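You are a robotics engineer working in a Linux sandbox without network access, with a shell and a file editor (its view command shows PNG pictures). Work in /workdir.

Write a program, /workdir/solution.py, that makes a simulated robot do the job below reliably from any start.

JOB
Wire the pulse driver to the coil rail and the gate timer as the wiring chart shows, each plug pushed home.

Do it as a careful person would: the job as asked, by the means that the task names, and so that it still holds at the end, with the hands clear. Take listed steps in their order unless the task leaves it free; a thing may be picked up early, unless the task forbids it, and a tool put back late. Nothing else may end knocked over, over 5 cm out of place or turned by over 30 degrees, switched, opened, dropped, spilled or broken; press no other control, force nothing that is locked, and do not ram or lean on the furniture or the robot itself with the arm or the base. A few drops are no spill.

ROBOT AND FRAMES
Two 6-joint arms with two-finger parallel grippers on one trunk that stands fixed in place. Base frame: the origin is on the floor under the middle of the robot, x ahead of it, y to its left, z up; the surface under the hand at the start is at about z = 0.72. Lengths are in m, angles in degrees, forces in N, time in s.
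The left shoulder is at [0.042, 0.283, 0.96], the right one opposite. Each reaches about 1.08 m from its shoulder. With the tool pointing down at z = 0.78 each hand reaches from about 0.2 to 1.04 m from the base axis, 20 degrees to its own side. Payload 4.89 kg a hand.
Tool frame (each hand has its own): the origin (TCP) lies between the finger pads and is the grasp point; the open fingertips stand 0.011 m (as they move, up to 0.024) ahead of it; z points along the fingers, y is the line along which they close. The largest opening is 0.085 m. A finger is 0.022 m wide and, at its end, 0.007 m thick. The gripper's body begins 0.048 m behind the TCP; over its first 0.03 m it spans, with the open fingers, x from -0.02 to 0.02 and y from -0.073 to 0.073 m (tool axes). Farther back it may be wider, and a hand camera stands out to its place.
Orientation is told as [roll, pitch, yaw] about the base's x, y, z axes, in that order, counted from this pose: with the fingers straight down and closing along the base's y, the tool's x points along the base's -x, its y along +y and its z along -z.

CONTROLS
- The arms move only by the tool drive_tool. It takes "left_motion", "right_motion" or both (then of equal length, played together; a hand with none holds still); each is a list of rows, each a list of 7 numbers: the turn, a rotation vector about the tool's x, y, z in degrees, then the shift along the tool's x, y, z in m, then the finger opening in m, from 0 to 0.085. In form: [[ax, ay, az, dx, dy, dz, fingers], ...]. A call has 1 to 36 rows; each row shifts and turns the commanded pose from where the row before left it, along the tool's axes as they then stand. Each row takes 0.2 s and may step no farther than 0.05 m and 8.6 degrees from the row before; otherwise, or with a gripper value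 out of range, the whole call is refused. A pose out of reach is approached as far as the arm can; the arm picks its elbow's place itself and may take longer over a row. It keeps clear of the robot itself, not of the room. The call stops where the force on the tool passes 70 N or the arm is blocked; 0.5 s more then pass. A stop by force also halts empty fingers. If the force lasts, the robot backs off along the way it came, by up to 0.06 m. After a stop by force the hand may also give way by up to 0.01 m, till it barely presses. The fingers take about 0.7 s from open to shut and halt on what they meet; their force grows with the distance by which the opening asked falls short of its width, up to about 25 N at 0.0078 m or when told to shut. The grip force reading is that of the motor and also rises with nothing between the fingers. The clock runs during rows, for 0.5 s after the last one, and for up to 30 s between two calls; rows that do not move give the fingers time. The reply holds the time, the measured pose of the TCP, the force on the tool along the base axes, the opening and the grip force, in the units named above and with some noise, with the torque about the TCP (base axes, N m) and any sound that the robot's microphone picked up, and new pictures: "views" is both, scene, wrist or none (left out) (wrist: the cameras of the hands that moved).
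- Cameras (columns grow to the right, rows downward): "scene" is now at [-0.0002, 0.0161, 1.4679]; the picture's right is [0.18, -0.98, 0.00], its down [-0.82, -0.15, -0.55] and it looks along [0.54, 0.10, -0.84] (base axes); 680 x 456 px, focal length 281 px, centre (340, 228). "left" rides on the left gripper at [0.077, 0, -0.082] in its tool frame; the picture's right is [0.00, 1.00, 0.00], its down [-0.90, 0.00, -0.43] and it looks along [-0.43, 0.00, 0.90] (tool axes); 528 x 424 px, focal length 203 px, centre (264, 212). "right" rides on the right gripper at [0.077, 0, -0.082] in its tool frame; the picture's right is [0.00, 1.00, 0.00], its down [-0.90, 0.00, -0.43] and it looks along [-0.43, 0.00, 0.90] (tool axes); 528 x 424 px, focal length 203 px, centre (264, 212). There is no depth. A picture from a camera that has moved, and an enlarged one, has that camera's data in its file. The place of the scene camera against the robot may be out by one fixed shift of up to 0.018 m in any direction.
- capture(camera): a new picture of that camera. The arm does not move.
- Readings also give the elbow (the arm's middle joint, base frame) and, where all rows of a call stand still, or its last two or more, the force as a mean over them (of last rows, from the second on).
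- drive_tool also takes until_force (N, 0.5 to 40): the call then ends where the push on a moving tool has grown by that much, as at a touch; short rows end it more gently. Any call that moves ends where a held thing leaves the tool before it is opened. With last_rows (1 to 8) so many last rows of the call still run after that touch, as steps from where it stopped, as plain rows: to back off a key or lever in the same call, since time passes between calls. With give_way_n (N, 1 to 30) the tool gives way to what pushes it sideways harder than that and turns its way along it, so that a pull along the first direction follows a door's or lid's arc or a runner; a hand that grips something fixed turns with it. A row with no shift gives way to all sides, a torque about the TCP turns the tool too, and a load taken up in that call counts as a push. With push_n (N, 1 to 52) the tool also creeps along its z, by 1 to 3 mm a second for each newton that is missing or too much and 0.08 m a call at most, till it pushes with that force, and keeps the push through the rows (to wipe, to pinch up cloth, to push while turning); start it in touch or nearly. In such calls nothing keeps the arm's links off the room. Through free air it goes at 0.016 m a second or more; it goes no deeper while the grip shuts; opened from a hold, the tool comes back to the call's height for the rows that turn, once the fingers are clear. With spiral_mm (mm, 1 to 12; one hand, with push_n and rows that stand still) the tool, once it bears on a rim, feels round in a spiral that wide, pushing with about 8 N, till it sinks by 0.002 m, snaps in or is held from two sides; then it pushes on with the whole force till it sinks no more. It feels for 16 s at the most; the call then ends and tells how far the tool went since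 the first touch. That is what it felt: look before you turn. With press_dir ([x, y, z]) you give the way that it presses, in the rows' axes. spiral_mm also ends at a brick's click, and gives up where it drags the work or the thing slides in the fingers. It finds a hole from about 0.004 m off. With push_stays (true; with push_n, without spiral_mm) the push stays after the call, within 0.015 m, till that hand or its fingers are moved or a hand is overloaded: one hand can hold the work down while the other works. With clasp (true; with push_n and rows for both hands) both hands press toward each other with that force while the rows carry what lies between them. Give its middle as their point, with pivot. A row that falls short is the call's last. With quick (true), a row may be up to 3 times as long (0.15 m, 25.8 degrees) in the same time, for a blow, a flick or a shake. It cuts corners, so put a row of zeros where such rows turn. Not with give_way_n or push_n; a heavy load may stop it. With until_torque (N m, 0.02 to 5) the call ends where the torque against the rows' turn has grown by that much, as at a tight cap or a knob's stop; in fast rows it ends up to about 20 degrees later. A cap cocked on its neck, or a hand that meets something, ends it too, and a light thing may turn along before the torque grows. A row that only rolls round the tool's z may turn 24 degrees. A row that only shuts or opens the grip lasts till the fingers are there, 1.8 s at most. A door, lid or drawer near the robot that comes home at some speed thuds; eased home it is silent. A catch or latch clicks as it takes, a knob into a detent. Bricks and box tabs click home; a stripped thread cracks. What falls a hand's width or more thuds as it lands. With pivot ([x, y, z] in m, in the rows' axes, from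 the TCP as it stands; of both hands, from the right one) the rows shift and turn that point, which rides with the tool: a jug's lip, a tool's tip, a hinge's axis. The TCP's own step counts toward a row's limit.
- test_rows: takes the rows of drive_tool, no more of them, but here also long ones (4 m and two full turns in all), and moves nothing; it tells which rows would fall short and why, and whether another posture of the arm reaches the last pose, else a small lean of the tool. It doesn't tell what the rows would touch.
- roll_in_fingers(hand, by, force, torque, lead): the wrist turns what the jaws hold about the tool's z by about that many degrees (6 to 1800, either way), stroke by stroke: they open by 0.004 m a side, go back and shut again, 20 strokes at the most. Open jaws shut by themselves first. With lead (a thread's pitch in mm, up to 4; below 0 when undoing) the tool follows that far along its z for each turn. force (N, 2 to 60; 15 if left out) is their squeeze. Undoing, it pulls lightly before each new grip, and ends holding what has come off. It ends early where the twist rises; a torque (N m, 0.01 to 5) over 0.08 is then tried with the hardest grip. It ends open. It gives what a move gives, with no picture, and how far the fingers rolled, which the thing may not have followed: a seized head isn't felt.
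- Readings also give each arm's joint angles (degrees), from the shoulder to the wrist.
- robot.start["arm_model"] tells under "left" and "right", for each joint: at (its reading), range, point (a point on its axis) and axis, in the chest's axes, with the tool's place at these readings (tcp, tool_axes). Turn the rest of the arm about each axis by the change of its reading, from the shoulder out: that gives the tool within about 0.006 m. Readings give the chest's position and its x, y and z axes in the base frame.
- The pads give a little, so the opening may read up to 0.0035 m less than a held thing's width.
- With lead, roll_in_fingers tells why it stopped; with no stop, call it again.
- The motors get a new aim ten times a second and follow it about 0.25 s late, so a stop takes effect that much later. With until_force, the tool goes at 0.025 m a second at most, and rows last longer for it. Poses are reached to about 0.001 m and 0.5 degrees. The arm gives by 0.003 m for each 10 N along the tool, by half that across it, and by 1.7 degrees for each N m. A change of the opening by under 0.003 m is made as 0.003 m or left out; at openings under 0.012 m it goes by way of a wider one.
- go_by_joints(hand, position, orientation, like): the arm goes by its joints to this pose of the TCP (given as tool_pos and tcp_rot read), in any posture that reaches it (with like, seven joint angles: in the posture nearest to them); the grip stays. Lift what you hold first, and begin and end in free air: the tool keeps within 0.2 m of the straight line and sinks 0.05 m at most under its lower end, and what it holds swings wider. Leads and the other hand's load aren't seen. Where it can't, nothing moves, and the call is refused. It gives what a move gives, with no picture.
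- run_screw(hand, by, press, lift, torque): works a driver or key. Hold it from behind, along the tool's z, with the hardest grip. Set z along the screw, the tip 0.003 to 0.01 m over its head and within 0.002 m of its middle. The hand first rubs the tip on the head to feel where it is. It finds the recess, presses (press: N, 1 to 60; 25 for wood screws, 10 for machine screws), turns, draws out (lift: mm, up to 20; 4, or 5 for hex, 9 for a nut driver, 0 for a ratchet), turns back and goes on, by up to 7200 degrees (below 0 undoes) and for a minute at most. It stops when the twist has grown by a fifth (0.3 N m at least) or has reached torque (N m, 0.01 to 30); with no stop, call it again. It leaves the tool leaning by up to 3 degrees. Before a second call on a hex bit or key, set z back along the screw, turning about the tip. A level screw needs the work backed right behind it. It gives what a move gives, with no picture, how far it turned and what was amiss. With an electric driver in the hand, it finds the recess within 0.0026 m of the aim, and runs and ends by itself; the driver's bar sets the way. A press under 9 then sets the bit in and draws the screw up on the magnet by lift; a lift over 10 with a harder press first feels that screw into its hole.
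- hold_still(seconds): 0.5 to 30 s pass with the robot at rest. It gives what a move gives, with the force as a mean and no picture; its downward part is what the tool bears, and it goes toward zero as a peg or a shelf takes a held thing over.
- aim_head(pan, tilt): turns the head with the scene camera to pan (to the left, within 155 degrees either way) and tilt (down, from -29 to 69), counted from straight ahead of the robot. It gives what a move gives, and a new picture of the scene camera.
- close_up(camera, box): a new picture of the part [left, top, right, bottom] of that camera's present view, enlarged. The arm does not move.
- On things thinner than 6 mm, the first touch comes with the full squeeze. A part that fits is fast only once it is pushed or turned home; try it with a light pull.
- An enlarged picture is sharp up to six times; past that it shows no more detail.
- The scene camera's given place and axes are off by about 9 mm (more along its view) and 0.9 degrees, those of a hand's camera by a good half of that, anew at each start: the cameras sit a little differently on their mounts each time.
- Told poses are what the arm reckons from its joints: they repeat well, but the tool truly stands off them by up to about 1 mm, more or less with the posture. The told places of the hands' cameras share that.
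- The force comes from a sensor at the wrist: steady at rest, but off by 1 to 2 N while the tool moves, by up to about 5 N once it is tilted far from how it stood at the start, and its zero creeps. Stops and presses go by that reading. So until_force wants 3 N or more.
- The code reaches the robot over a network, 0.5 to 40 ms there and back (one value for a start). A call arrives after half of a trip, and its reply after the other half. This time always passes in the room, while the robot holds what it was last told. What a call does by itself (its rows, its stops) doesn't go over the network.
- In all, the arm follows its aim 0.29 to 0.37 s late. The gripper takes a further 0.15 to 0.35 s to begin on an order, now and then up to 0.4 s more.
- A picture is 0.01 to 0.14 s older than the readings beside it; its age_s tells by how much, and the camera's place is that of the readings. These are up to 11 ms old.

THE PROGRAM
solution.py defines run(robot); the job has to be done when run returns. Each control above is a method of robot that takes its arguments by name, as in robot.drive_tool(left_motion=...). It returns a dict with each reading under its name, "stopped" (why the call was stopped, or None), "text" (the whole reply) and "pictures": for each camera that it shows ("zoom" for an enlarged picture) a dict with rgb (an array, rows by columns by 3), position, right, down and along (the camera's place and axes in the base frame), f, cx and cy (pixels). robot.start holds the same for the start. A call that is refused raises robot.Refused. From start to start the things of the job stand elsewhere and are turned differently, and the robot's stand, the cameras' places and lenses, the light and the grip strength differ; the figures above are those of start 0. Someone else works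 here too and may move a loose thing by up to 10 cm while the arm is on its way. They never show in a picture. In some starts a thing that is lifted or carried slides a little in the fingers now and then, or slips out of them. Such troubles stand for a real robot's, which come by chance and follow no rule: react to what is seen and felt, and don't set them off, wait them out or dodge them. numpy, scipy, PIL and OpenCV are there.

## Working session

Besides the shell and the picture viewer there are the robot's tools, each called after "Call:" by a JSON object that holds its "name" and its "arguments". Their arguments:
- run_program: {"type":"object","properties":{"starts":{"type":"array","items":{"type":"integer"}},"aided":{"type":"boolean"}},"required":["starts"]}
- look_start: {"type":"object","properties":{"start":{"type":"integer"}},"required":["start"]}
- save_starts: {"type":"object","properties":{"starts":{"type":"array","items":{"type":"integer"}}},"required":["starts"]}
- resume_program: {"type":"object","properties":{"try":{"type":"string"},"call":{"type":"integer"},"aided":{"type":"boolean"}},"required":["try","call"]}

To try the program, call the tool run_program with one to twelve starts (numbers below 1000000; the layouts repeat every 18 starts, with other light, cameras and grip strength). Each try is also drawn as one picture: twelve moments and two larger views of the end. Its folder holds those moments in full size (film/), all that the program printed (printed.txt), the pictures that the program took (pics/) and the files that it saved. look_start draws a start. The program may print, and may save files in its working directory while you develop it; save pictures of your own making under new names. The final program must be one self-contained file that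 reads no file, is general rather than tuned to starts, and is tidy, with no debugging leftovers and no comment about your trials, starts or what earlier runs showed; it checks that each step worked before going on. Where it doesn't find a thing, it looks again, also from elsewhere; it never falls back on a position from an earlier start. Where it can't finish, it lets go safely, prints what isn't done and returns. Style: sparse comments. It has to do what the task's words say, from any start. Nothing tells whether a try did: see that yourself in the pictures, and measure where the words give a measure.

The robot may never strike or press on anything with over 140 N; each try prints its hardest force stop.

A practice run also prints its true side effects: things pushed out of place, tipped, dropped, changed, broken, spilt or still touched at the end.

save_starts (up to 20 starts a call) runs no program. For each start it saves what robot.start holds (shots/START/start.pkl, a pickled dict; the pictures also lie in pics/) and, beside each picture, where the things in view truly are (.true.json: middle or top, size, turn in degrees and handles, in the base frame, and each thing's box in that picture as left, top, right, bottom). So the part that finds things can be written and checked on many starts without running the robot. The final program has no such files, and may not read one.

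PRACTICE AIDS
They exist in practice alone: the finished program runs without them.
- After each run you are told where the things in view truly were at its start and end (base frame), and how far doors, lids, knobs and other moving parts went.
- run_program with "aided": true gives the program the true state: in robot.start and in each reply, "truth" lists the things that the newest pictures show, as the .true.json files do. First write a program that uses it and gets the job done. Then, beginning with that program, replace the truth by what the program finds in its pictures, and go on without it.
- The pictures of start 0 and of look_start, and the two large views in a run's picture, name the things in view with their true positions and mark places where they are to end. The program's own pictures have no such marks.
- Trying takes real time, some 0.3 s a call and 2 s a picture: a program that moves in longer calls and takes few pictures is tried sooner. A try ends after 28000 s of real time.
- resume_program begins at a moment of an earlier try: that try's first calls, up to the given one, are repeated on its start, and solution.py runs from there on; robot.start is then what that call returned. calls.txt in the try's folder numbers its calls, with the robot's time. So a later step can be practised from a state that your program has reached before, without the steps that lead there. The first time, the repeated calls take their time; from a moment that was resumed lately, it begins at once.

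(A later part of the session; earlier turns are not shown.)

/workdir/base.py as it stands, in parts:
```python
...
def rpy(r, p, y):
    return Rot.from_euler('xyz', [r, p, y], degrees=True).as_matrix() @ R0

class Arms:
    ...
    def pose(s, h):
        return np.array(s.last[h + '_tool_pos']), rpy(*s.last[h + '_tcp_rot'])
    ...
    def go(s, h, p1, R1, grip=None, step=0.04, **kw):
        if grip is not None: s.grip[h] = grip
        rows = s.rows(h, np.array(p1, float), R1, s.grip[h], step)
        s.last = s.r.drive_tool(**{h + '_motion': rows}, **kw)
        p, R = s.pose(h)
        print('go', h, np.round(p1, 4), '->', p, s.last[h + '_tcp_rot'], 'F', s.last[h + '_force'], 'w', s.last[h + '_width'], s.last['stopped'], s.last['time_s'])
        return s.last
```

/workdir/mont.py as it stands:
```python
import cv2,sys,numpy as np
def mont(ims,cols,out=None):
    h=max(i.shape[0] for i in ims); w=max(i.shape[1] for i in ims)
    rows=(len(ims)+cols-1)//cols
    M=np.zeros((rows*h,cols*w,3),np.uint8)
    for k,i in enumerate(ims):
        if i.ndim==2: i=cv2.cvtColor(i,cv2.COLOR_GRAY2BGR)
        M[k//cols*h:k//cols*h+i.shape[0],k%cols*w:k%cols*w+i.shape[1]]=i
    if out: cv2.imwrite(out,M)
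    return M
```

View /workdir/v/a.png

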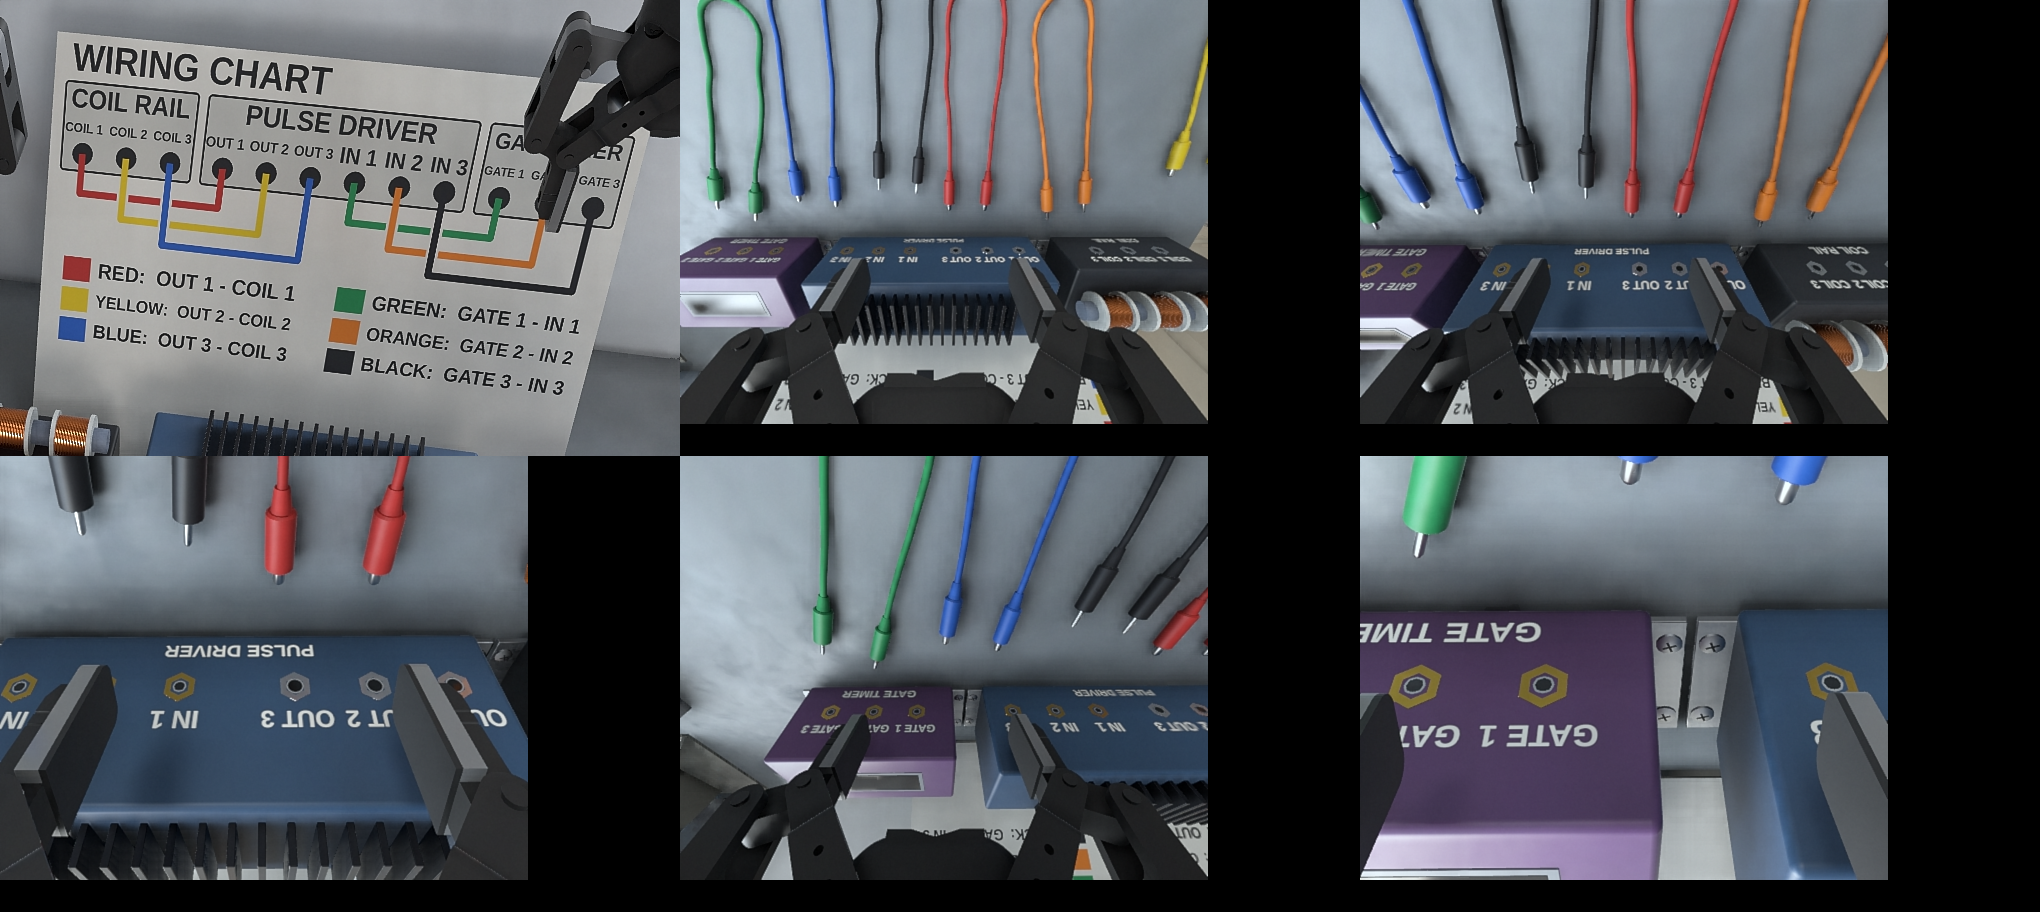

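View /workdir/v/b.png

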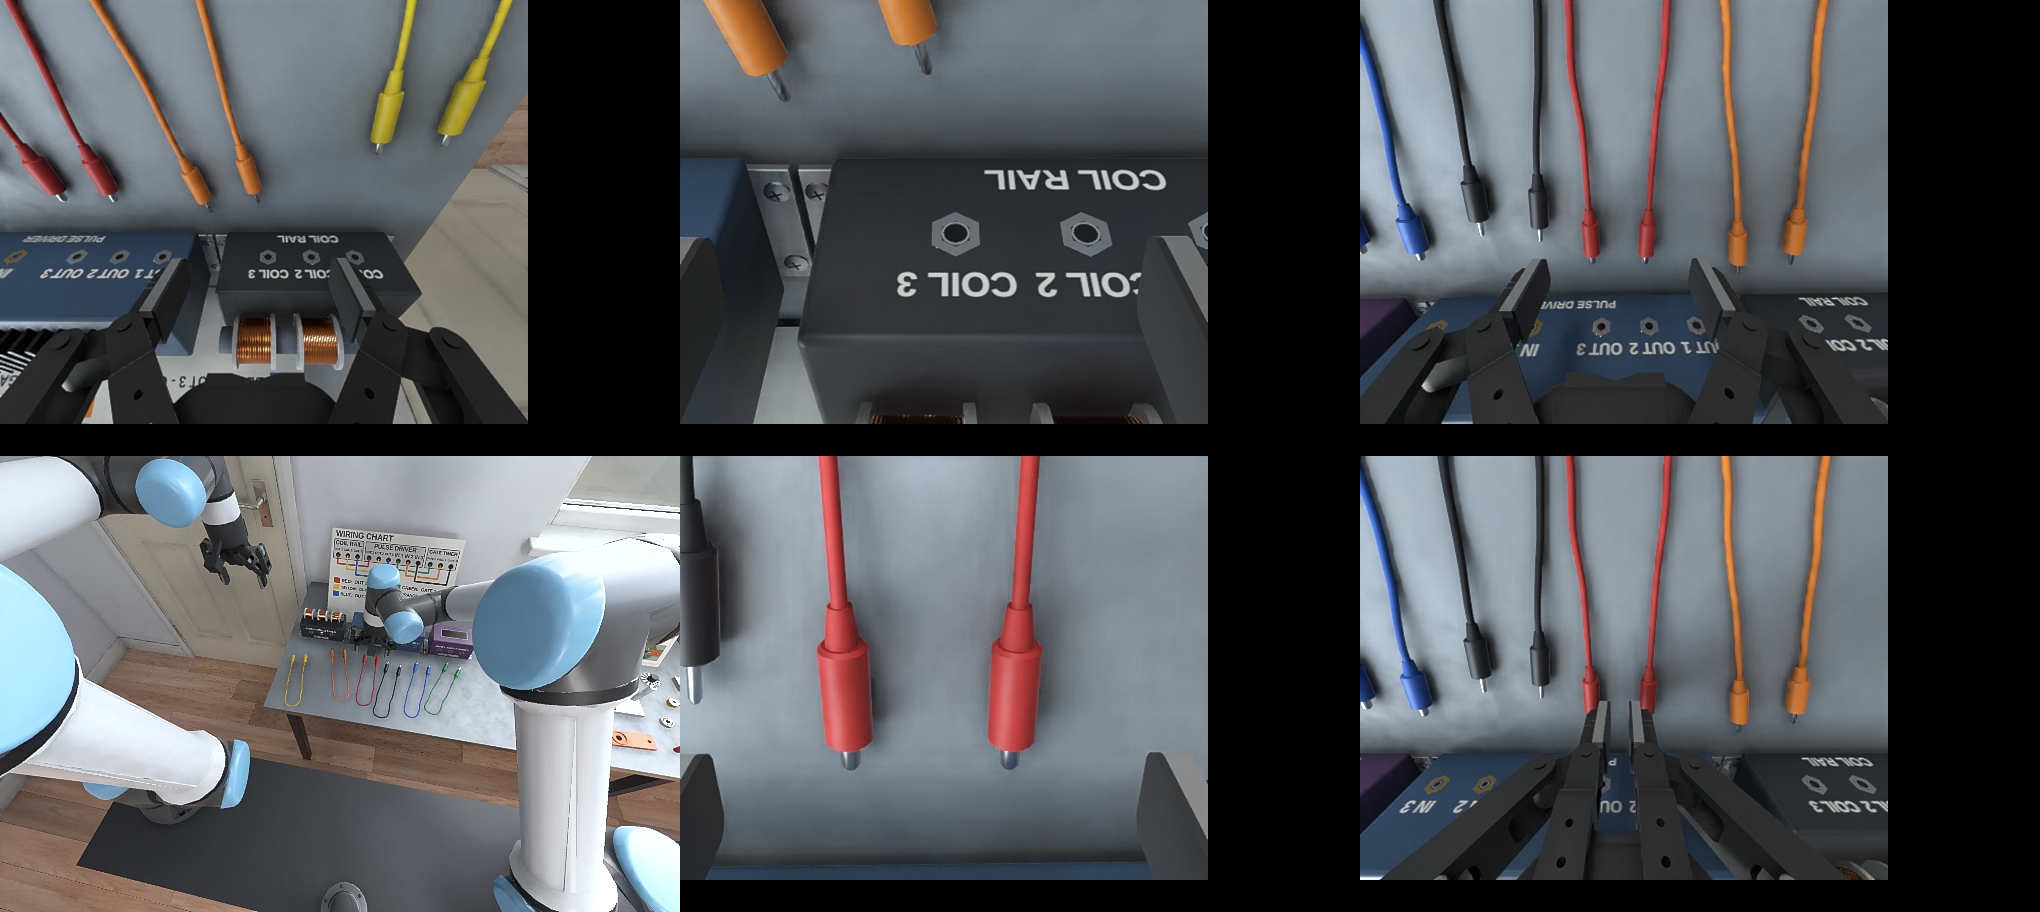

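View /workdir/v/c.png

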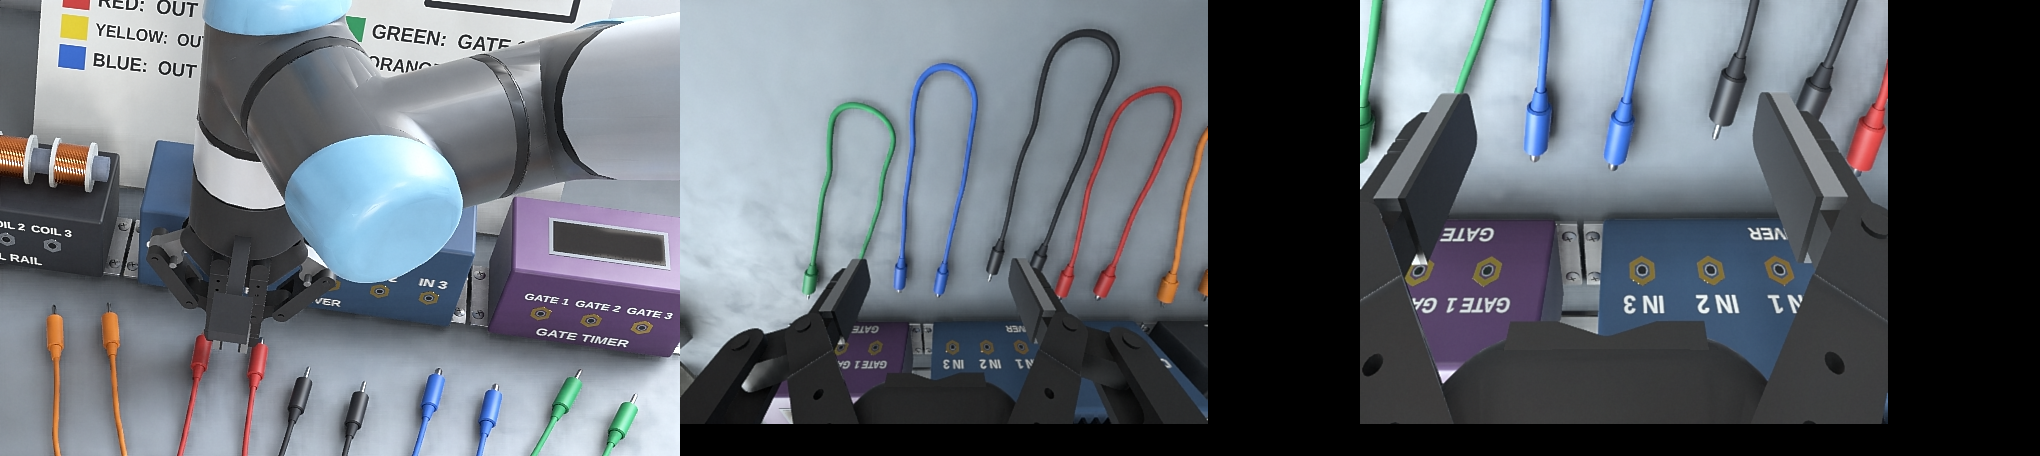

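```bash
cd /workdir; cat > dev.py <<'E'
import json,glob,numpy as np,cv2
def load(path):
    path=path.replace('.png','').replace('.json','')
    d=json.load(open(path+'.json'))
    for k in ('position','right','down','along'): d[k]=np.array(d[k])
    d['rgb']=cv2.imread(path+'.png')[:,:,::-1].copy()
    return d
def proj(p,X):
    d=np.asarray(X)-p['position']
    z=d@p['along']
    return np.stack([p['cx']+p['f']*(d@p['right'])/z,p['cy']+p['f']*(d@p['down'])/z],-1)
def ray(p,u,v):
    d=p['along']+p['right']*(u-p['cx'])/p['f']+p['down']*(v-p['cy'])/p['f']
    return d/np.linalg.norm(d)
def tri(obs):
    A=np.zeros((3,3));b=np.zeros(3)
    for p,u,v in obs:
        d=ray(p,u,v);M=np.eye(3)-np.outer(d,d);A+=M;b+=M@p['position']
    X=np.linalg.solve(A,b)
    return X,[np.round(proj(p,X)-[u,v],1) for p,u,v in obs]
def warp(p,o,a,b,w,h,res):
    u,v=np.meshgrid(np.arange(w),np.arange(h))
    X=o+u[...,None]*res*np.array(a)+v[...,None]*res*np.array(b)
    m=proj(p,X).astype(np.float32)-0.5
    return cv2.remap(p['rgb'],m[...,0],m[...,1],cv2.INTER_LINEAR)
E
python3 -c "
from dev import *
L=lambda n:load('runs/002_start0/pics/'+n)
a=L('005_zoom');b=L('008_zoom');c=L('010_zoom');d=L('018_zoom');e=L('011_right');f=L('009_right');g=L('006_right');h=L('004_right');i=L('003_right')
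print('OUT3',tri([(a,294,230),(e,241,326),(f,77,257),(g,478,254),(i,275,250)]))
print('IN1',tri([(a,179,230),(d,419,270),(f,14,257),(g,418,254)]))
print('IN3',tri([(a,19,230),(d,282,270),(b,471,226)]))
print('G1',tri([(d,127,270),(b,183,228),(h,54,269)]))
print('C3',tri([(c,275,233),(e,451,325),(h,457,269)]))
print('C2',tri([(c,405,233),(e,498,324),(h,497,268)]))
import cv2
from mont import mont
ims=[warp(p,np.array([0.652,0.3,0.8]),[0,-1,0],[0,0,-1],1600,230,0.0004)[:,:,::-1] for p in (a,b,c,d,f,g,h)]
mont(ims,1,'v/a.png')
"
```

```text
OUT3 (array([0.64200675, 0.01324936, 0.75242651]), [array([-0.4, -2.3]), array([-0.1,  1.9]), array([ 0.1, -1.9]), array([0.7, 0.1]), array([0. , 1.2])])
IN1 (array([ 0.64176273, -0.03870615,  0.75302002]), [array([-0.6, -1.4]), array([0.7, 3.5]), array([ 1. , -1.7]), array([0.2, 0.6])])
IN3 (array([ 0.6421883 , -0.11061585,  0.75228496]), [array([ 0.7, -2. ]), array([-0.2,  2.4]), array([-0. , -0.6])])
G1 (array([ 0.64454044, -0.19234634,  0.75077104]), [array([0.4, 2. ]), array([-1.2, -1.1]), array([ 0.2, -0.6])])
C3 (array([0.64259916, 0.17389644, 0.75266399]), [array([-0.1, -1.8]), array([1.5, 1.6]), array([-0.9, -0.7])])
C2 (array([0.64216936, 0.21013536, 0.75243345]), [array([-0.1, -3. ]), array([1.6, 1.5]), array([-0.8, -0.2])])
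```

View /workdir/v/a.png

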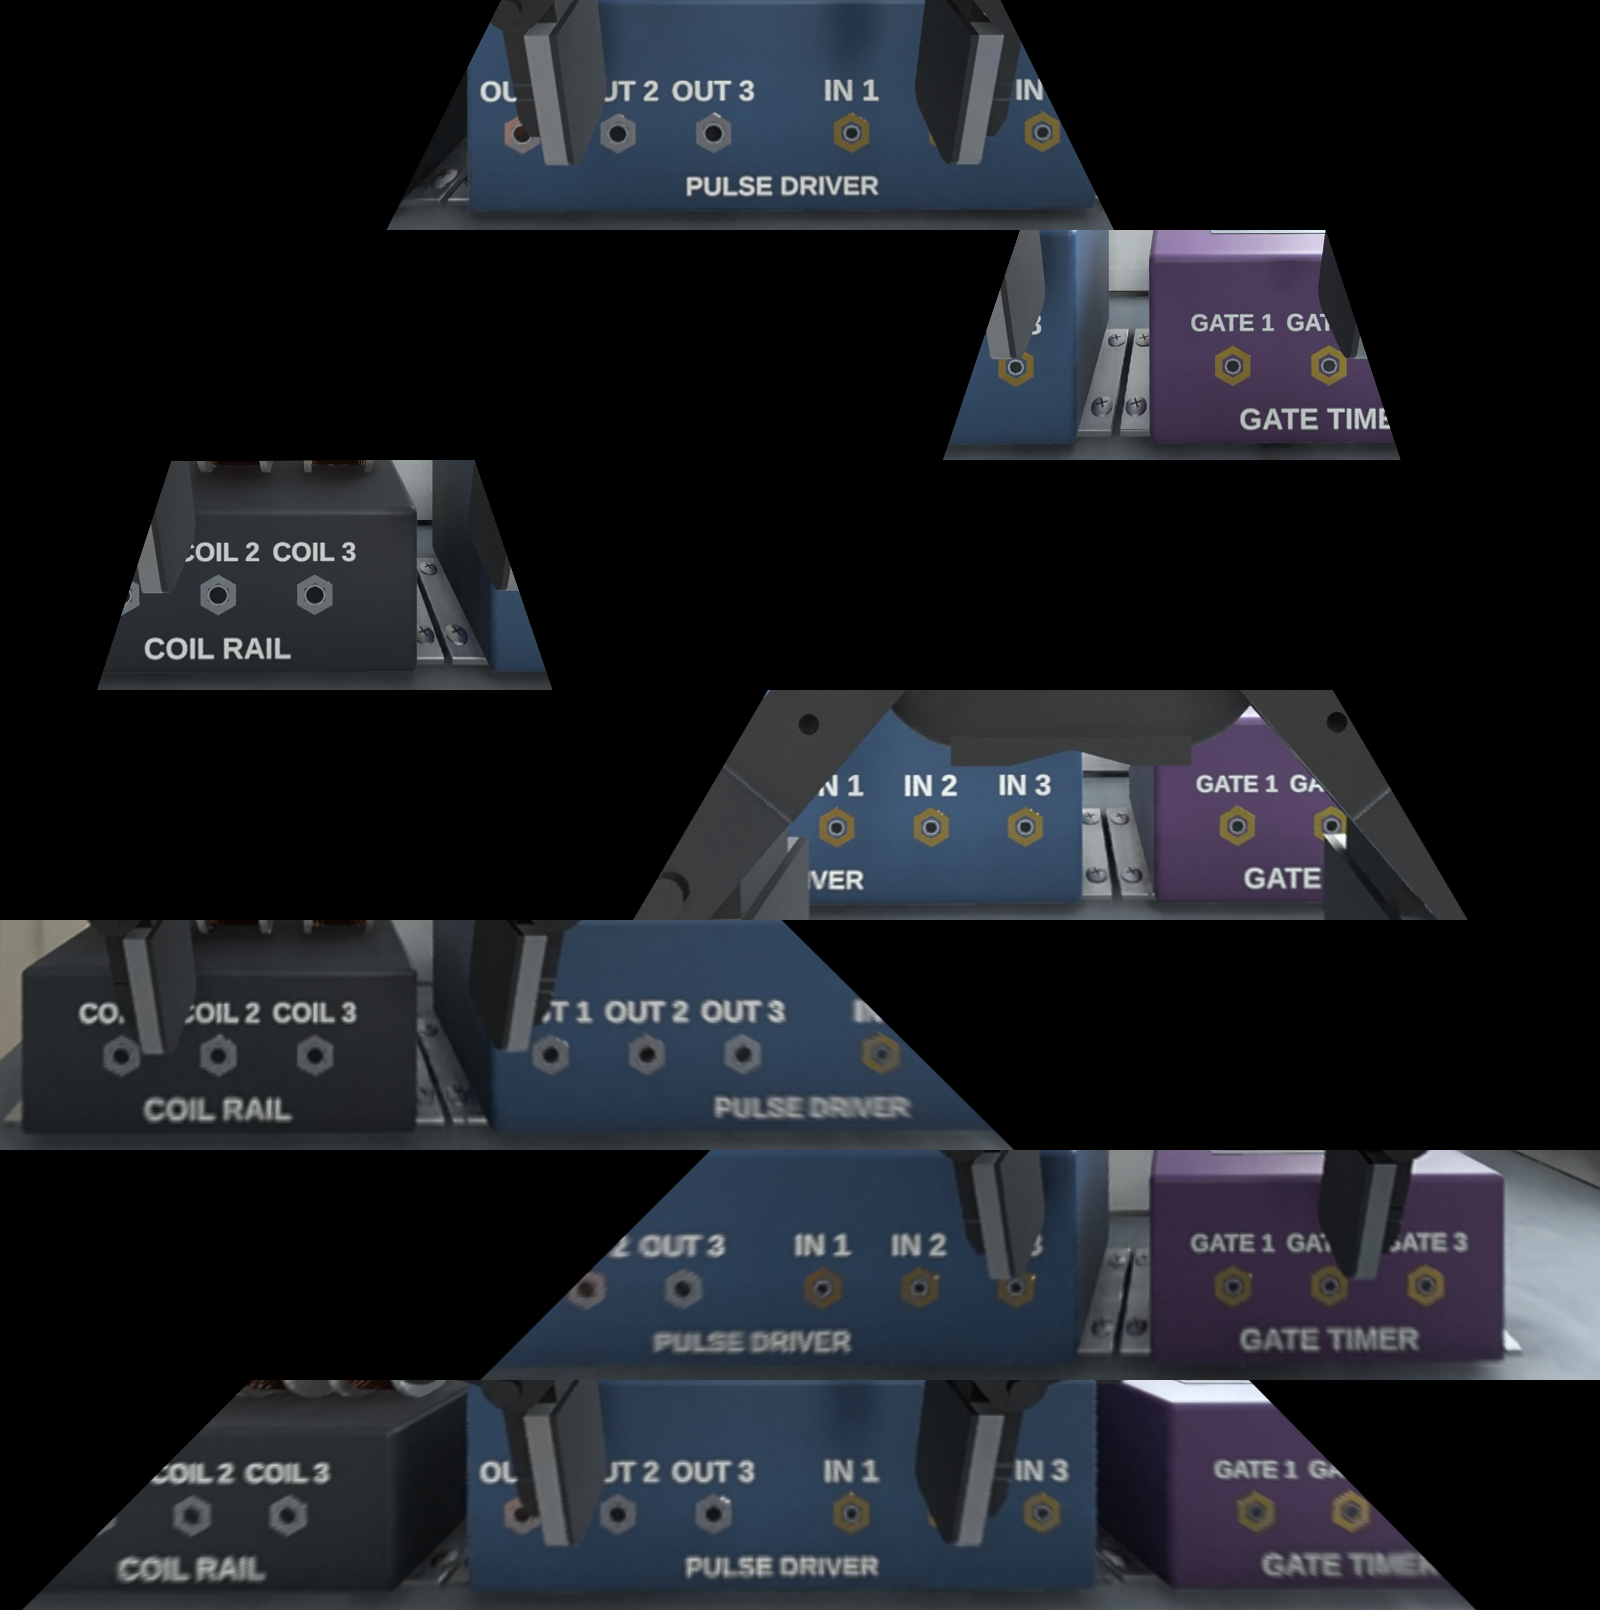

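```bash
cd /workdir; python3 -c "
from dev import *
L=lambda n:load('runs/002_start0/pics/'+n)
from mont import mont
ims=[]
for n in ('012_zoom','005_zoom','018_zoom','008_zoom'):
    p=L(n)
    y0={'012_zoom':0.08,'005_zoom':0.03,'018_zoom':-0.06,'008_zoom':-0.14}[n]
    im=warp(p,np.array([0.63,y0,0.726]),[0,-1,0],[-1,0,0],800,800,0.00015)[:,:,::-1].copy()
    for k in range(13):
        cv2.line(im,(0,int(k*0.01/0.00015)),(20,int(k*0.01/0.00015)),(0,0,0));cv2.putText(im,'%.2f'%(0.63-k*0.01),(22,int(k*0.01/0.00015)),0,0.4,(0,0,0))
    ims.append(im)
mont(ims,2,'v/a.png')
"
```

```text
(no output)
```

View /workdir/v/a.png

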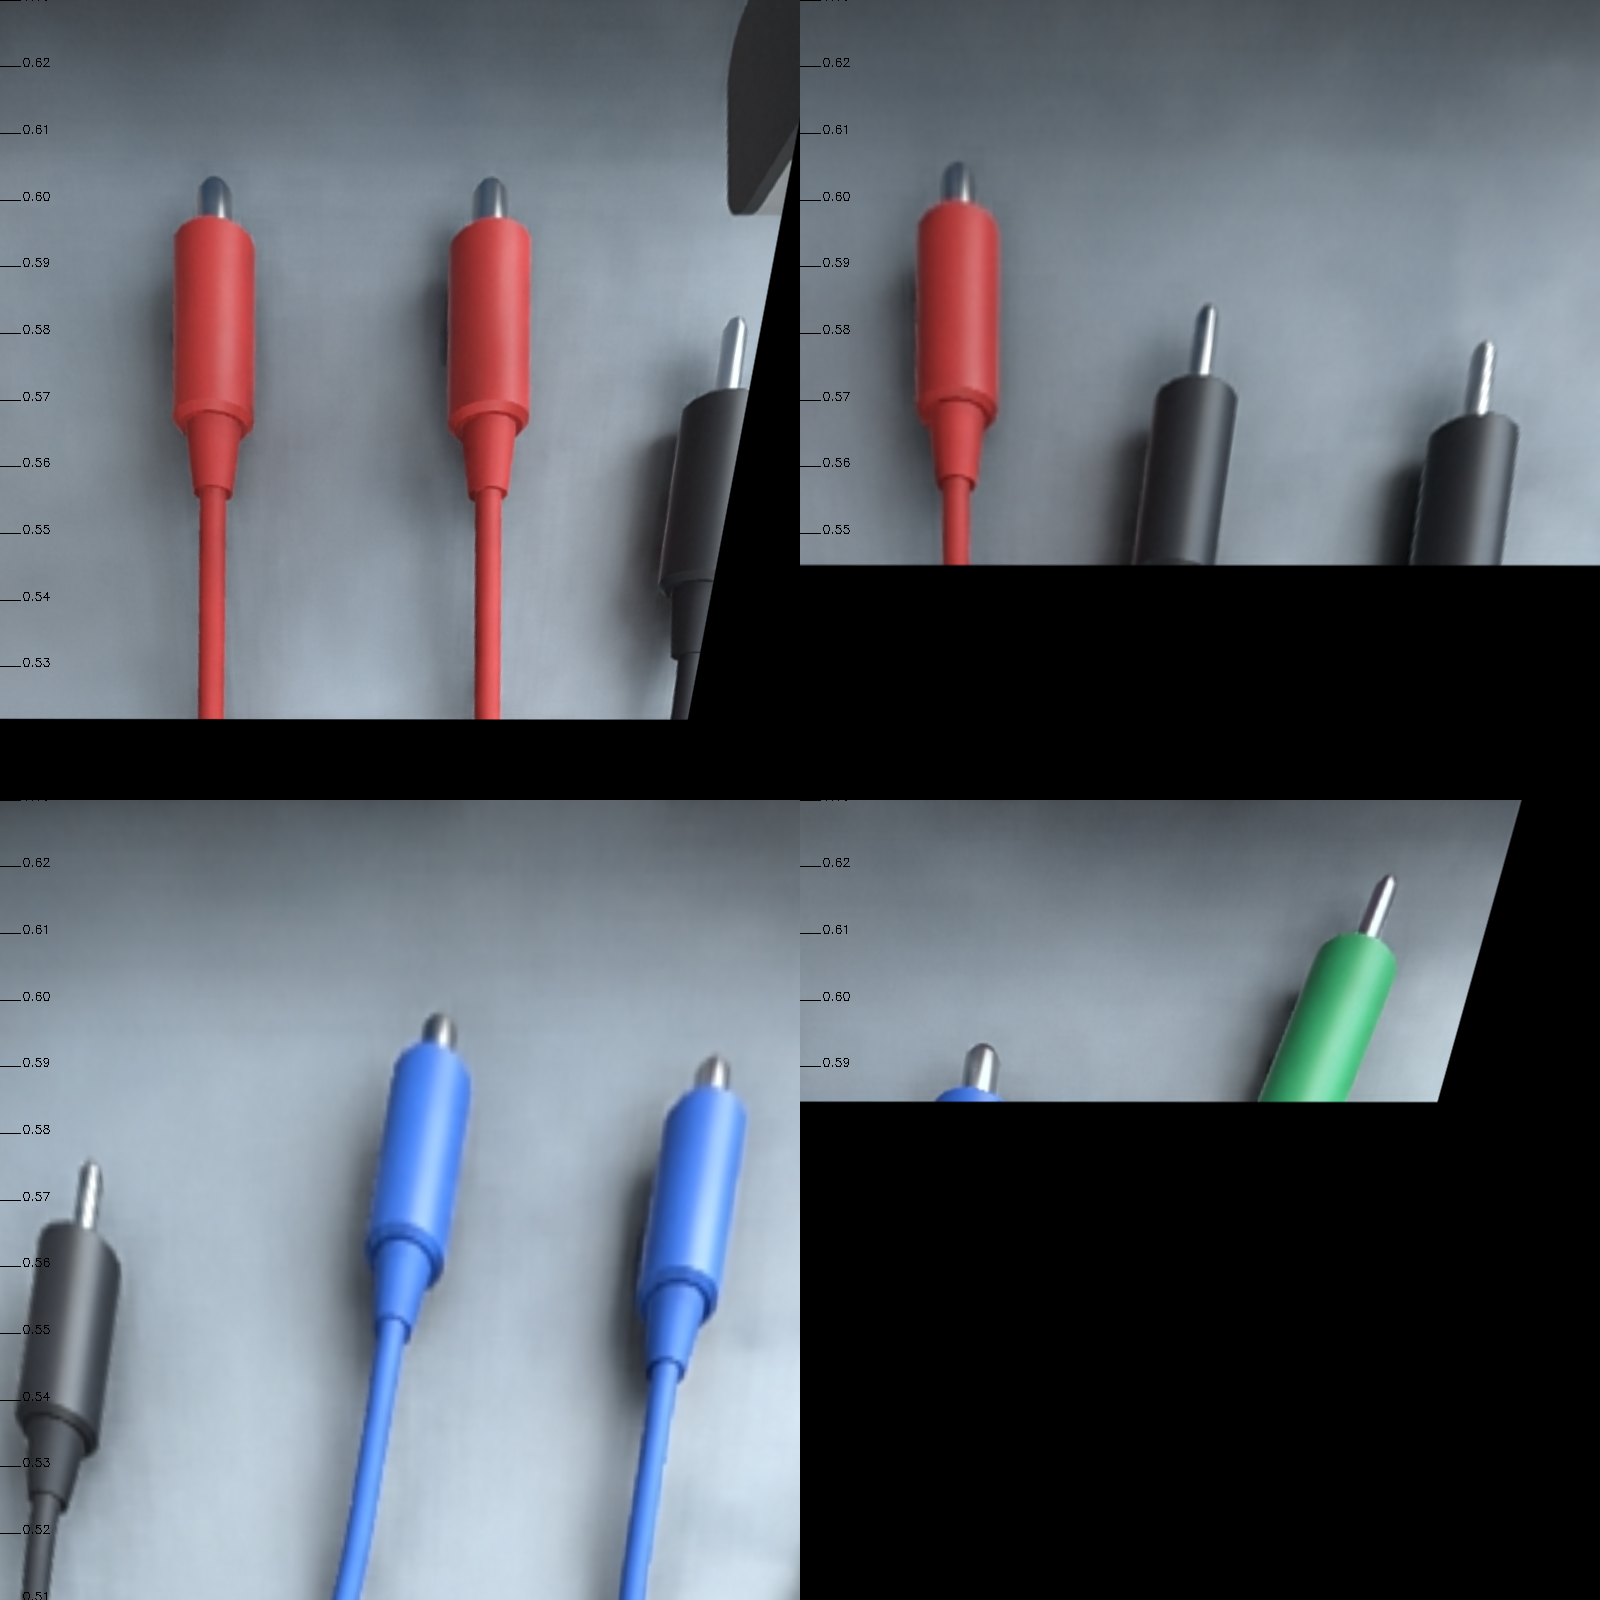

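```bash
cd /workdir; cat base.py > solution.py; cat >> solution.py <<'E'

def show(r, h):
    print('   ', r['time_s'], r[h+'_tool_pos'], r[h+'_tcp_rot'], 'F', r[h+'_force'], 'M', r[h+'_moment'], 'w', r[h+'_width'], r[h+'_finger_force'], r['stopped'])
    t = [l for l in r['text'].split('\n') if not l.startswith(('left_', 'right_', 'chest', 'head', 'time', 'left joints', 'right joints'))]
    if t: print('    TEXT', t)

def run(robot):
    a = Arms(robot)
    h = 'left'
    V = rpy(0, 0, 0)
    a.go('right', [0.5, -0.35, 1.05], V)
    a.go(h, [0.572, 0.051, 0.80], V, grip=0.026)
    r = a.go(h, [0.572, 0.051, 0.755], V, views='wrist')
    r = a.go(h, [0.572, 0.051, 0.735], V, until_force=4); show(r, h)
    p, _ = a.pose(h)
    r = a.go(h, [0.572, 0.051, p[2] + 0.002], V); show(r, h)
    robot.capture(camera=h)
    r = robot.drive_tool(left_motion=[[0,0,0,0,0,0,0.0]]); show(r, h); a.last = r; a.grip[h] = 0
    robot.capture(camera=h)
    r = a.go(h, [0.572, 0.051, 0.78], V, views='wrist'); show(r, h)
    robot.close_up(camera=h, box=[198, 210, 330, 316])
    r = a.go(h, [0.572, 0.15, 0.78], V, views='both', step=0.02); show(r, h)
    r = a.go(h, [0.59, 0.246, 0.77], V, views='both', step=0.02); show(r, h)
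    r = a.go(h, [0.60, 0.246, 0.77], V, views='wrist'); show(r, h)
    robot.close_up(camera=h, box=[198, 210, 330, 316])
    r = robot.drive_tool(left_motion=[[0,0,0,0,0,0,0.0]]*3, push_n=15, spiral_mm=4, press_dir=[-1,0,0], views='wrist'); show(r, h); a.last = r
    robot.close_up(camera=h, box=[198, 210, 330, 316])
    r = robot.hold_still(seconds=0.5); show(r, h)
    p, _ = a.pose(h)
    r = a.go(h, p, V, grip=0.022, views='wrist'); show(r, h)
    r = a.go(h, p + [-0.01, 0, 0.05], V, views='wrist'); show(r, h)
    r = a.go(h, p + [-0.08, -0.08, 0.15], V, grip=0.085, views='both'); show(r, h)
    print(r['truth'])
E
```

```text
(no output)
```

Call:
{"name": "run_program", "arguments": {"starts": [0], "aided": true}}

```text
start 0: the program ran to its end; ended at 25 s after 20 calls; force stops 0; side effects: none; picture: runs/003_start0/film.png
truly, at the start (base frame, m): red lead middle [0.47, 0.03, 0.723]; red plug middle [0.574, 0.051, 0.726], turned -90.0 degrees; red plug middle [0.574, 0.009, 0.726], turned -90.0 degrees; yellow lead middle [0.428, 0.255, 0.723]; yellow plug middle [0.529, 0.289, 0.726], turned -83.0 degrees; yellow plug middle [0.534, 0.248, 0.726], turned -83.0 degrees; blue lead middle [0.462, -0.124, 0.723]; blue plug middle [0.569, -0.12, 0.726], turned -99.0 degrees; blue plug middle [0.562, -0.161, 0.726], turned -99.0 degrees; green lead middle [0.48, -0.197, 0.723]; green plug middle [0.587, -0.217, 0.726], turned -112.0 degrees; green plug middle [0.571, -0.255, 0.726], turned -112.0 degrees; orange lead middle [0.477, 0.117, 0.723]; orange plug middle [0.575, 0.162, 0.726], turned -76.0 degrees; orange plug middle [0.585, 0.122, 0.726], turned -76.0 degrees; black lead middle [0.442, -0.032, 0.723]
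truly, at the end (base frame, m): red lead middle [0.508, 0.169, 0.731]; red plug middle [0.616, 0.247, 0.753], turned -88.0 degrees; red plug middle [0.565, 0.034, 0.726], turned -143.0 degrees; yellow lead middle [0.428, 0.255, 0.723]; yellow plug middle [0.529, 0.289, 0.726], turned -83.0 degrees; yellow plug middle [0.534, 0.248, 0.726], turned -83.0 degrees; blue lead middle [0.462, -0.124, 0.723]; blue plug middle [0.569, -0.12, 0.726], turned -99.0 degrees; blue plug middle [0.562, -0.161, 0.726], turned -99.0 degrees; green lead middle [0.48, -0.197, 0.723]; green plug middle [0.587, -0.217, 0.726], turned -112.0 degrees; green plug middle [0.571, -0.255, 0.726], turned -112.0 degrees; orange lead middle [0.477, 0.117, 0.723]; orange plug middle [0.575, 0.162, 0.726], turned -76.0 degrees; orange plug middle [0.585, 0.122, 0.726], turned -77.0 degrees; black lead middle [0.442, -0.032, 0.723]
ed lead', 'centre': [0.508, 0.169, 0.731], 'corners': [[0.457, 0.158, 0.724], [0.552, 0.052, 0.726], [0.595, 0.247, 0.752], [0.464, 0.201, 0.723]], 'top_z': 0.752}, {'name': 'red plug', 'centre': [0.616, 0.247, 0.753], 'size': [0.012, 0.012, 0.048], 'yaw': -88.0, 'tilt': 93, 'foot_top_z': [0.745, 0.76]}, {'name': 'red plug', 'centre': [0.565, 0.034, 0.726], 'size': [0.012, 0.012, 0.048], 'yaw': -143.0, 'tilt': 90, 'foot_top_z': [0.72, 0.732]}, {'name': 'yellow lead', 'centre': [0.428, 0.255, 0.723], 'corners': [[0.36, 0.261, 0.722], [0.366, 0.229, 0.722], [0.512, 0.245, 0.726], [0.507, 0.287, 0.726]], 'top_z': 0.727}, {'name': 'yellow plug', 'centre': [0.529, 0.289, 0.726], 'size': [0.012, 0.012, 0.048], 'yaw': -83.0, 'tilt': 90, 'foot_top_z': [0.72, 0.732]}, {'name': 'yellow plug', 'centre': [0.534, 0.248, 0.726], 'size': [0.012, 0.012, 0.048], 'yaw': -83.0, 'tilt': 90, 'foot_top_z':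 [0.72, 0.732]}, {'name': 'blue lead', 'centre': [0.462, -0.124, 0.723], 'corners': [[0.391, -0.13, 0.722], [0.541, -0.158, 0.726], [0.547, -0.116, 0.726], [0.394, -0.1, 0.722]], 'top_z': 0.727}, {'name': 'blue plug', 'centre': [0.569, -0.12, 0.726], 'size': [0.012, 0.012, 0.048], 'yaw': -99.0, 'tilt': 90, 'foot_top_z': [0.72, 0.732]}, {'name': 'blue plug', 'centre': [0.562, -0.161, 0.726], 'size': [0.012, 0.012, 0.048], 'yaw': -99.0, 'tilt': 90, 'foot_top_z': [0.72, 0.732]}, {'name': 'green lead', 'centre': [0.48, -0.197, 0.723], 'corners': [[0.411, -0.191, 0.722], [0.549, -0.247, 0.726], [0.564, -0.208, 0.726], [0.422, -0.157, 0.722]], 'top_z': 0.727}, {'name': 'green plug', 'centre': [0.587, -0.217, 0.726], 'size': [0.012, 0.012, 0.052], 'yaw': -112.0, 'tilt': 90, 'foot_top_z': [0.72, 0.732]}, {'name': 'green plug', 'centre': [0.571, -0.255, 0.726], 'size': [0.012, 0.012, 0.052], 'yaw': -112.0, 'tilt': 90, 'foot_top_z': [0.72, 0.732]}, {'name': 'orange lead', 'centre': [0.477, 0.117, 0.723], 'corners': [[0.408, 0.115, 0.722], [0.418, 0.084, 0.722], [0.562, 0.116, 0.726], [0.552, 0.157, 0.726]], 'top_z': 0.727}, {'name': 'orange plug', 'centre': [0.575, 0.162, 0.726], 'size': [0.012, 0.012, 0.052], 'yaw': -76.0, 'tilt': 90, 'foot_top_z': [0.72, 0.732]}, {'name': 'orange plug', 'centre': [0.585, 0.122, 0.726], 'size': [0.012, 0.012, 0.052], 'yaw': -77.0, 'tilt': 90, 'foot_top_z': [0.72, 0.733]}, {'name': 'black lead', 'centre': [0.442, -0.032, 0.723], 'corners': [[0.374, -0.043, 0.722], [0.521, -0.064, 0.726], [0.527, -0.022, 0.726], [0.377, -0.007, 0.722]], 'top_z': 0.727}]
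```

```bash
cd /workdir; cut -c1-400 runs/003_start0/printed.txt; cat > vw.py <<'E'
import sys,glob
from mont import *
run=sys.argv[1]; a=int(sys.argv[2]); b=int(sys.argv[3]); cols=int(sys.argv[4]) if len(sys.argv)>4 else 4
d=glob.glob(f'runs/{run}*')[0]
f=[x for x in sorted(glob.glob(d+'/pics/*.png')) if a<=int(x.split('/')[-1].split('_')[0])<=b]
ims=[]
for x in f:
    i=cv2.imread(x)
    if i.shape[1]>528: i=cv2.resize(i,None,fx=528/i.shape[1],fy=528/i.shape[1],interpolation=cv2.INTER_AREA)
    cv2.putText(i,x.split('/')[-1][:-4],(4,16),0,0.55,(0,255,255),2);ims.append(i)
print(len(ims))
mont(ims,cols,sys.argv[5] if len(sys.argv)>5 else 'v/a.png')
E
python3 vw.py 003 1 99
```

```text
go right [ 0.5  -0.35  1.05] -> [ 0.499  -0.3498  1.0501] [0.2, -0.2, 0.0] F [-1.0, -0.3, 0.3] w 0.0851 None 1.9
go left [0.572 0.051 0.8  ] -> [0.5717 0.0515 0.7996] [0.2, 0.0, -0.3] F [0.2, 0.3, 0.8] w 0.0256 None 4.3
go left [0.572 0.051 0.755] -> [0.5726 0.0505 0.7552] [0.1, -0.1, 0.3] F [-0.2, 0.4, 0.7] w 0.0256 None 5.3
go left [0.572 0.051 0.735] -> [0.5724 0.051  0.743 ] [0.1, 0.0, 0.3] F [0.1, 0.0, 1.2] w 0.0256 stopped in row 1 (left hand): the force on the tool changed by as much as was asked; the commanded pose now lies on the row's line, as far along as the tool got 6.8
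    6.8 [0.5724, 0.051, 0.743] [0.1, 0.0, 0.3] F [0.1, 0.0, 1.2] M [0.01, -0.05, 0.0] w 0.0256 0.1 stopped in row 1 (left hand): the force on the tool changed by as much as was asked; the commanded pose now lies on the row's line, as far along as the tool got
    TEXT ["stopped in row 1 (left hand): the force on the tool changed by as much as was asked; the commanded pose now lies on the row's line, as far along as the tool got"]
go left [0.572 0.051 0.745] -> [0.5715 0.0511 0.7449] [-0.4, -0.2, -0.3] F [0.1, 0.0, 0.1] w 0.0256 None 7.6
    7.6 [0.5715, 0.0511, 0.7449] [-0.4, -0.2, -0.3] F [0.1, 0.0, 0.1] M [-0.01, 0.01, 0.01] w 0.0256 0.0 None
    9.1 [0.5715, 0.0511, 0.7449] [-0.5, 0.3, -0.3] F [0.4, 0.1, 0.5] M [-0.02, 0.06, 0.0] w 0.0125 24.7 None
go left [0.572 0.051 0.78 ] -> [0.5717 0.0505 0.7806] [0.1, -0.1, 0.3] F [0.2, 0.6, 0.0] w 0.0125 None 9.9
    9.9 [0.5717, 0.0505, 0.7806] [0.1, -0.1, 0.3] F [0.2, 0.6, 0.0] M [-0.09, 0.03, -0.02] w 0.0125 24.3 None
go left [0.572 0.15  0.78 ] -> [0.5724 0.1506 0.7801] [0.2, -0.1, -0.2] F [-0.1, -0.3, 0.1] w 0.0125 None 11.6
    11.6 [0.5724, 0.1506, 0.7801] [0.2, -0.1, -0.2] F [-0.1, -0.3, 0.1] M [0.02, -0.02, 0.01] w 0.0125 24.2 None
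go left [0.59  0.246 0.77 ] -> [0.5901 0.2458 0.7689] [0.1, 0.0, -0.2] F [-0.3, -0.4, 0.0] w 0.0125 None 13.3
    13.3 [0.5901, 0.2458, 0.7689] [0.1, 0.0, -0.2] F [-0.3, -0.4, 0.0] M [0.05, -0.05, 0.0] w 0.0125 24.6 None
go left [0.6   0.246 0.77 ] -> [0.6008 0.2458 0.7709] [-0.3, -0.1, 0.3] F [-0.6, 0.2, 0.0] w 0.0125 None 14.1
    14.1 [0.6008, 0.2458, 0.7709] [-0.3, -0.1, 0.3] F [-0.6, 0.2, 0.0] M [-0.04, -0.08, -0.03] w 0.0125 24.7 None
    19.8 [0.6152, 0.247, 0.773] [0.2, 2.7, 0.2] F [-1.3, 0.1, 0.2] M [-0.03, -0.05, -0.01] w 0.0125 24.8 stopped in row 3 (left hand): it sank and bears again, or is held from two sides; the commanded pose is now the measured one
    TEXT ['the left tool went since the first touch: [0.0061, 0.0008, 0.0024]', 'stopped in row 3 (left hand): it sank and bears again, or is held from two sides; the commanded pose is now the measured one']
    20.9 [0.6152, 0.247, 0.773] [0.2, 2.8, 0.2] F [-0.5, -0.1, 0.0] M [-0.02, -0.01, -0.01] w 0.0125 25.0 None
go left [0.6152 0.247  0.773 ] -> [0.6157 0.2472 0.7728] [0.0, 0.3, 0.2] F [-0.3, 0.2, -0.1] w 0.0221 None 22.3
    22.3 [0.6157, 0.2472, 0.7728] [0.0, 0.3, 0.2] F [-0.3, 0.2, -0.1] M [-0.04, -0.05, -0.01] w 0.0221 0.0 None
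go left [0.6052 0.247  0.823 ] -> [0.6044 0.2472 0.8232] [0.1, -0.2, -0.3] F [0.2, 0.0, -0.2] w 0.0221 None 23.3
    23.3 [0.6044, 0.2472, 0.8232] [0.1, -0.2, -0.3] F [0.2, 0.0, -0.2] M [0.02, 0.02, -0.02] w 0.0221 0.0 None
go left [0.5352 0.167  0.923 ] -> [0.5356 0.1668 0.9225] [0.2, 0.0, -0.3] F [0.1, 0.4, -0.3] w 0.0851 None 24.7
    24.7 [0.5356, 0.1668, 0.9225] [0.2, 0.0, -0.3] F [0.1, 0.4, -0.3] M [-0.05, 0.03, -0.01] w 0.0851 0.1 None
[{'name': 'red lead', 'centre': [0.508, 0.169, 0.731], 'corners': [[0.457, 0.158, 0.724], [0.552, 0.052, 0.726], [0.595, 0.247, 0.752], [0.464, 0.201, 0.723]], 'top_z': 0.752}, {'name': 'red plug', 'centre': [0.616, 0.247, 0.753], 'size': [0.012, 0.012, 0.048], 'yaw': -88.0, 'tilt': 93, 'foot_top_z': [0.745, 0.76]}, {'name': 'red plug', 'centre': [0.565, 0.034, 0.726], 'size': [0.012, 0.012, 0.048
17
```

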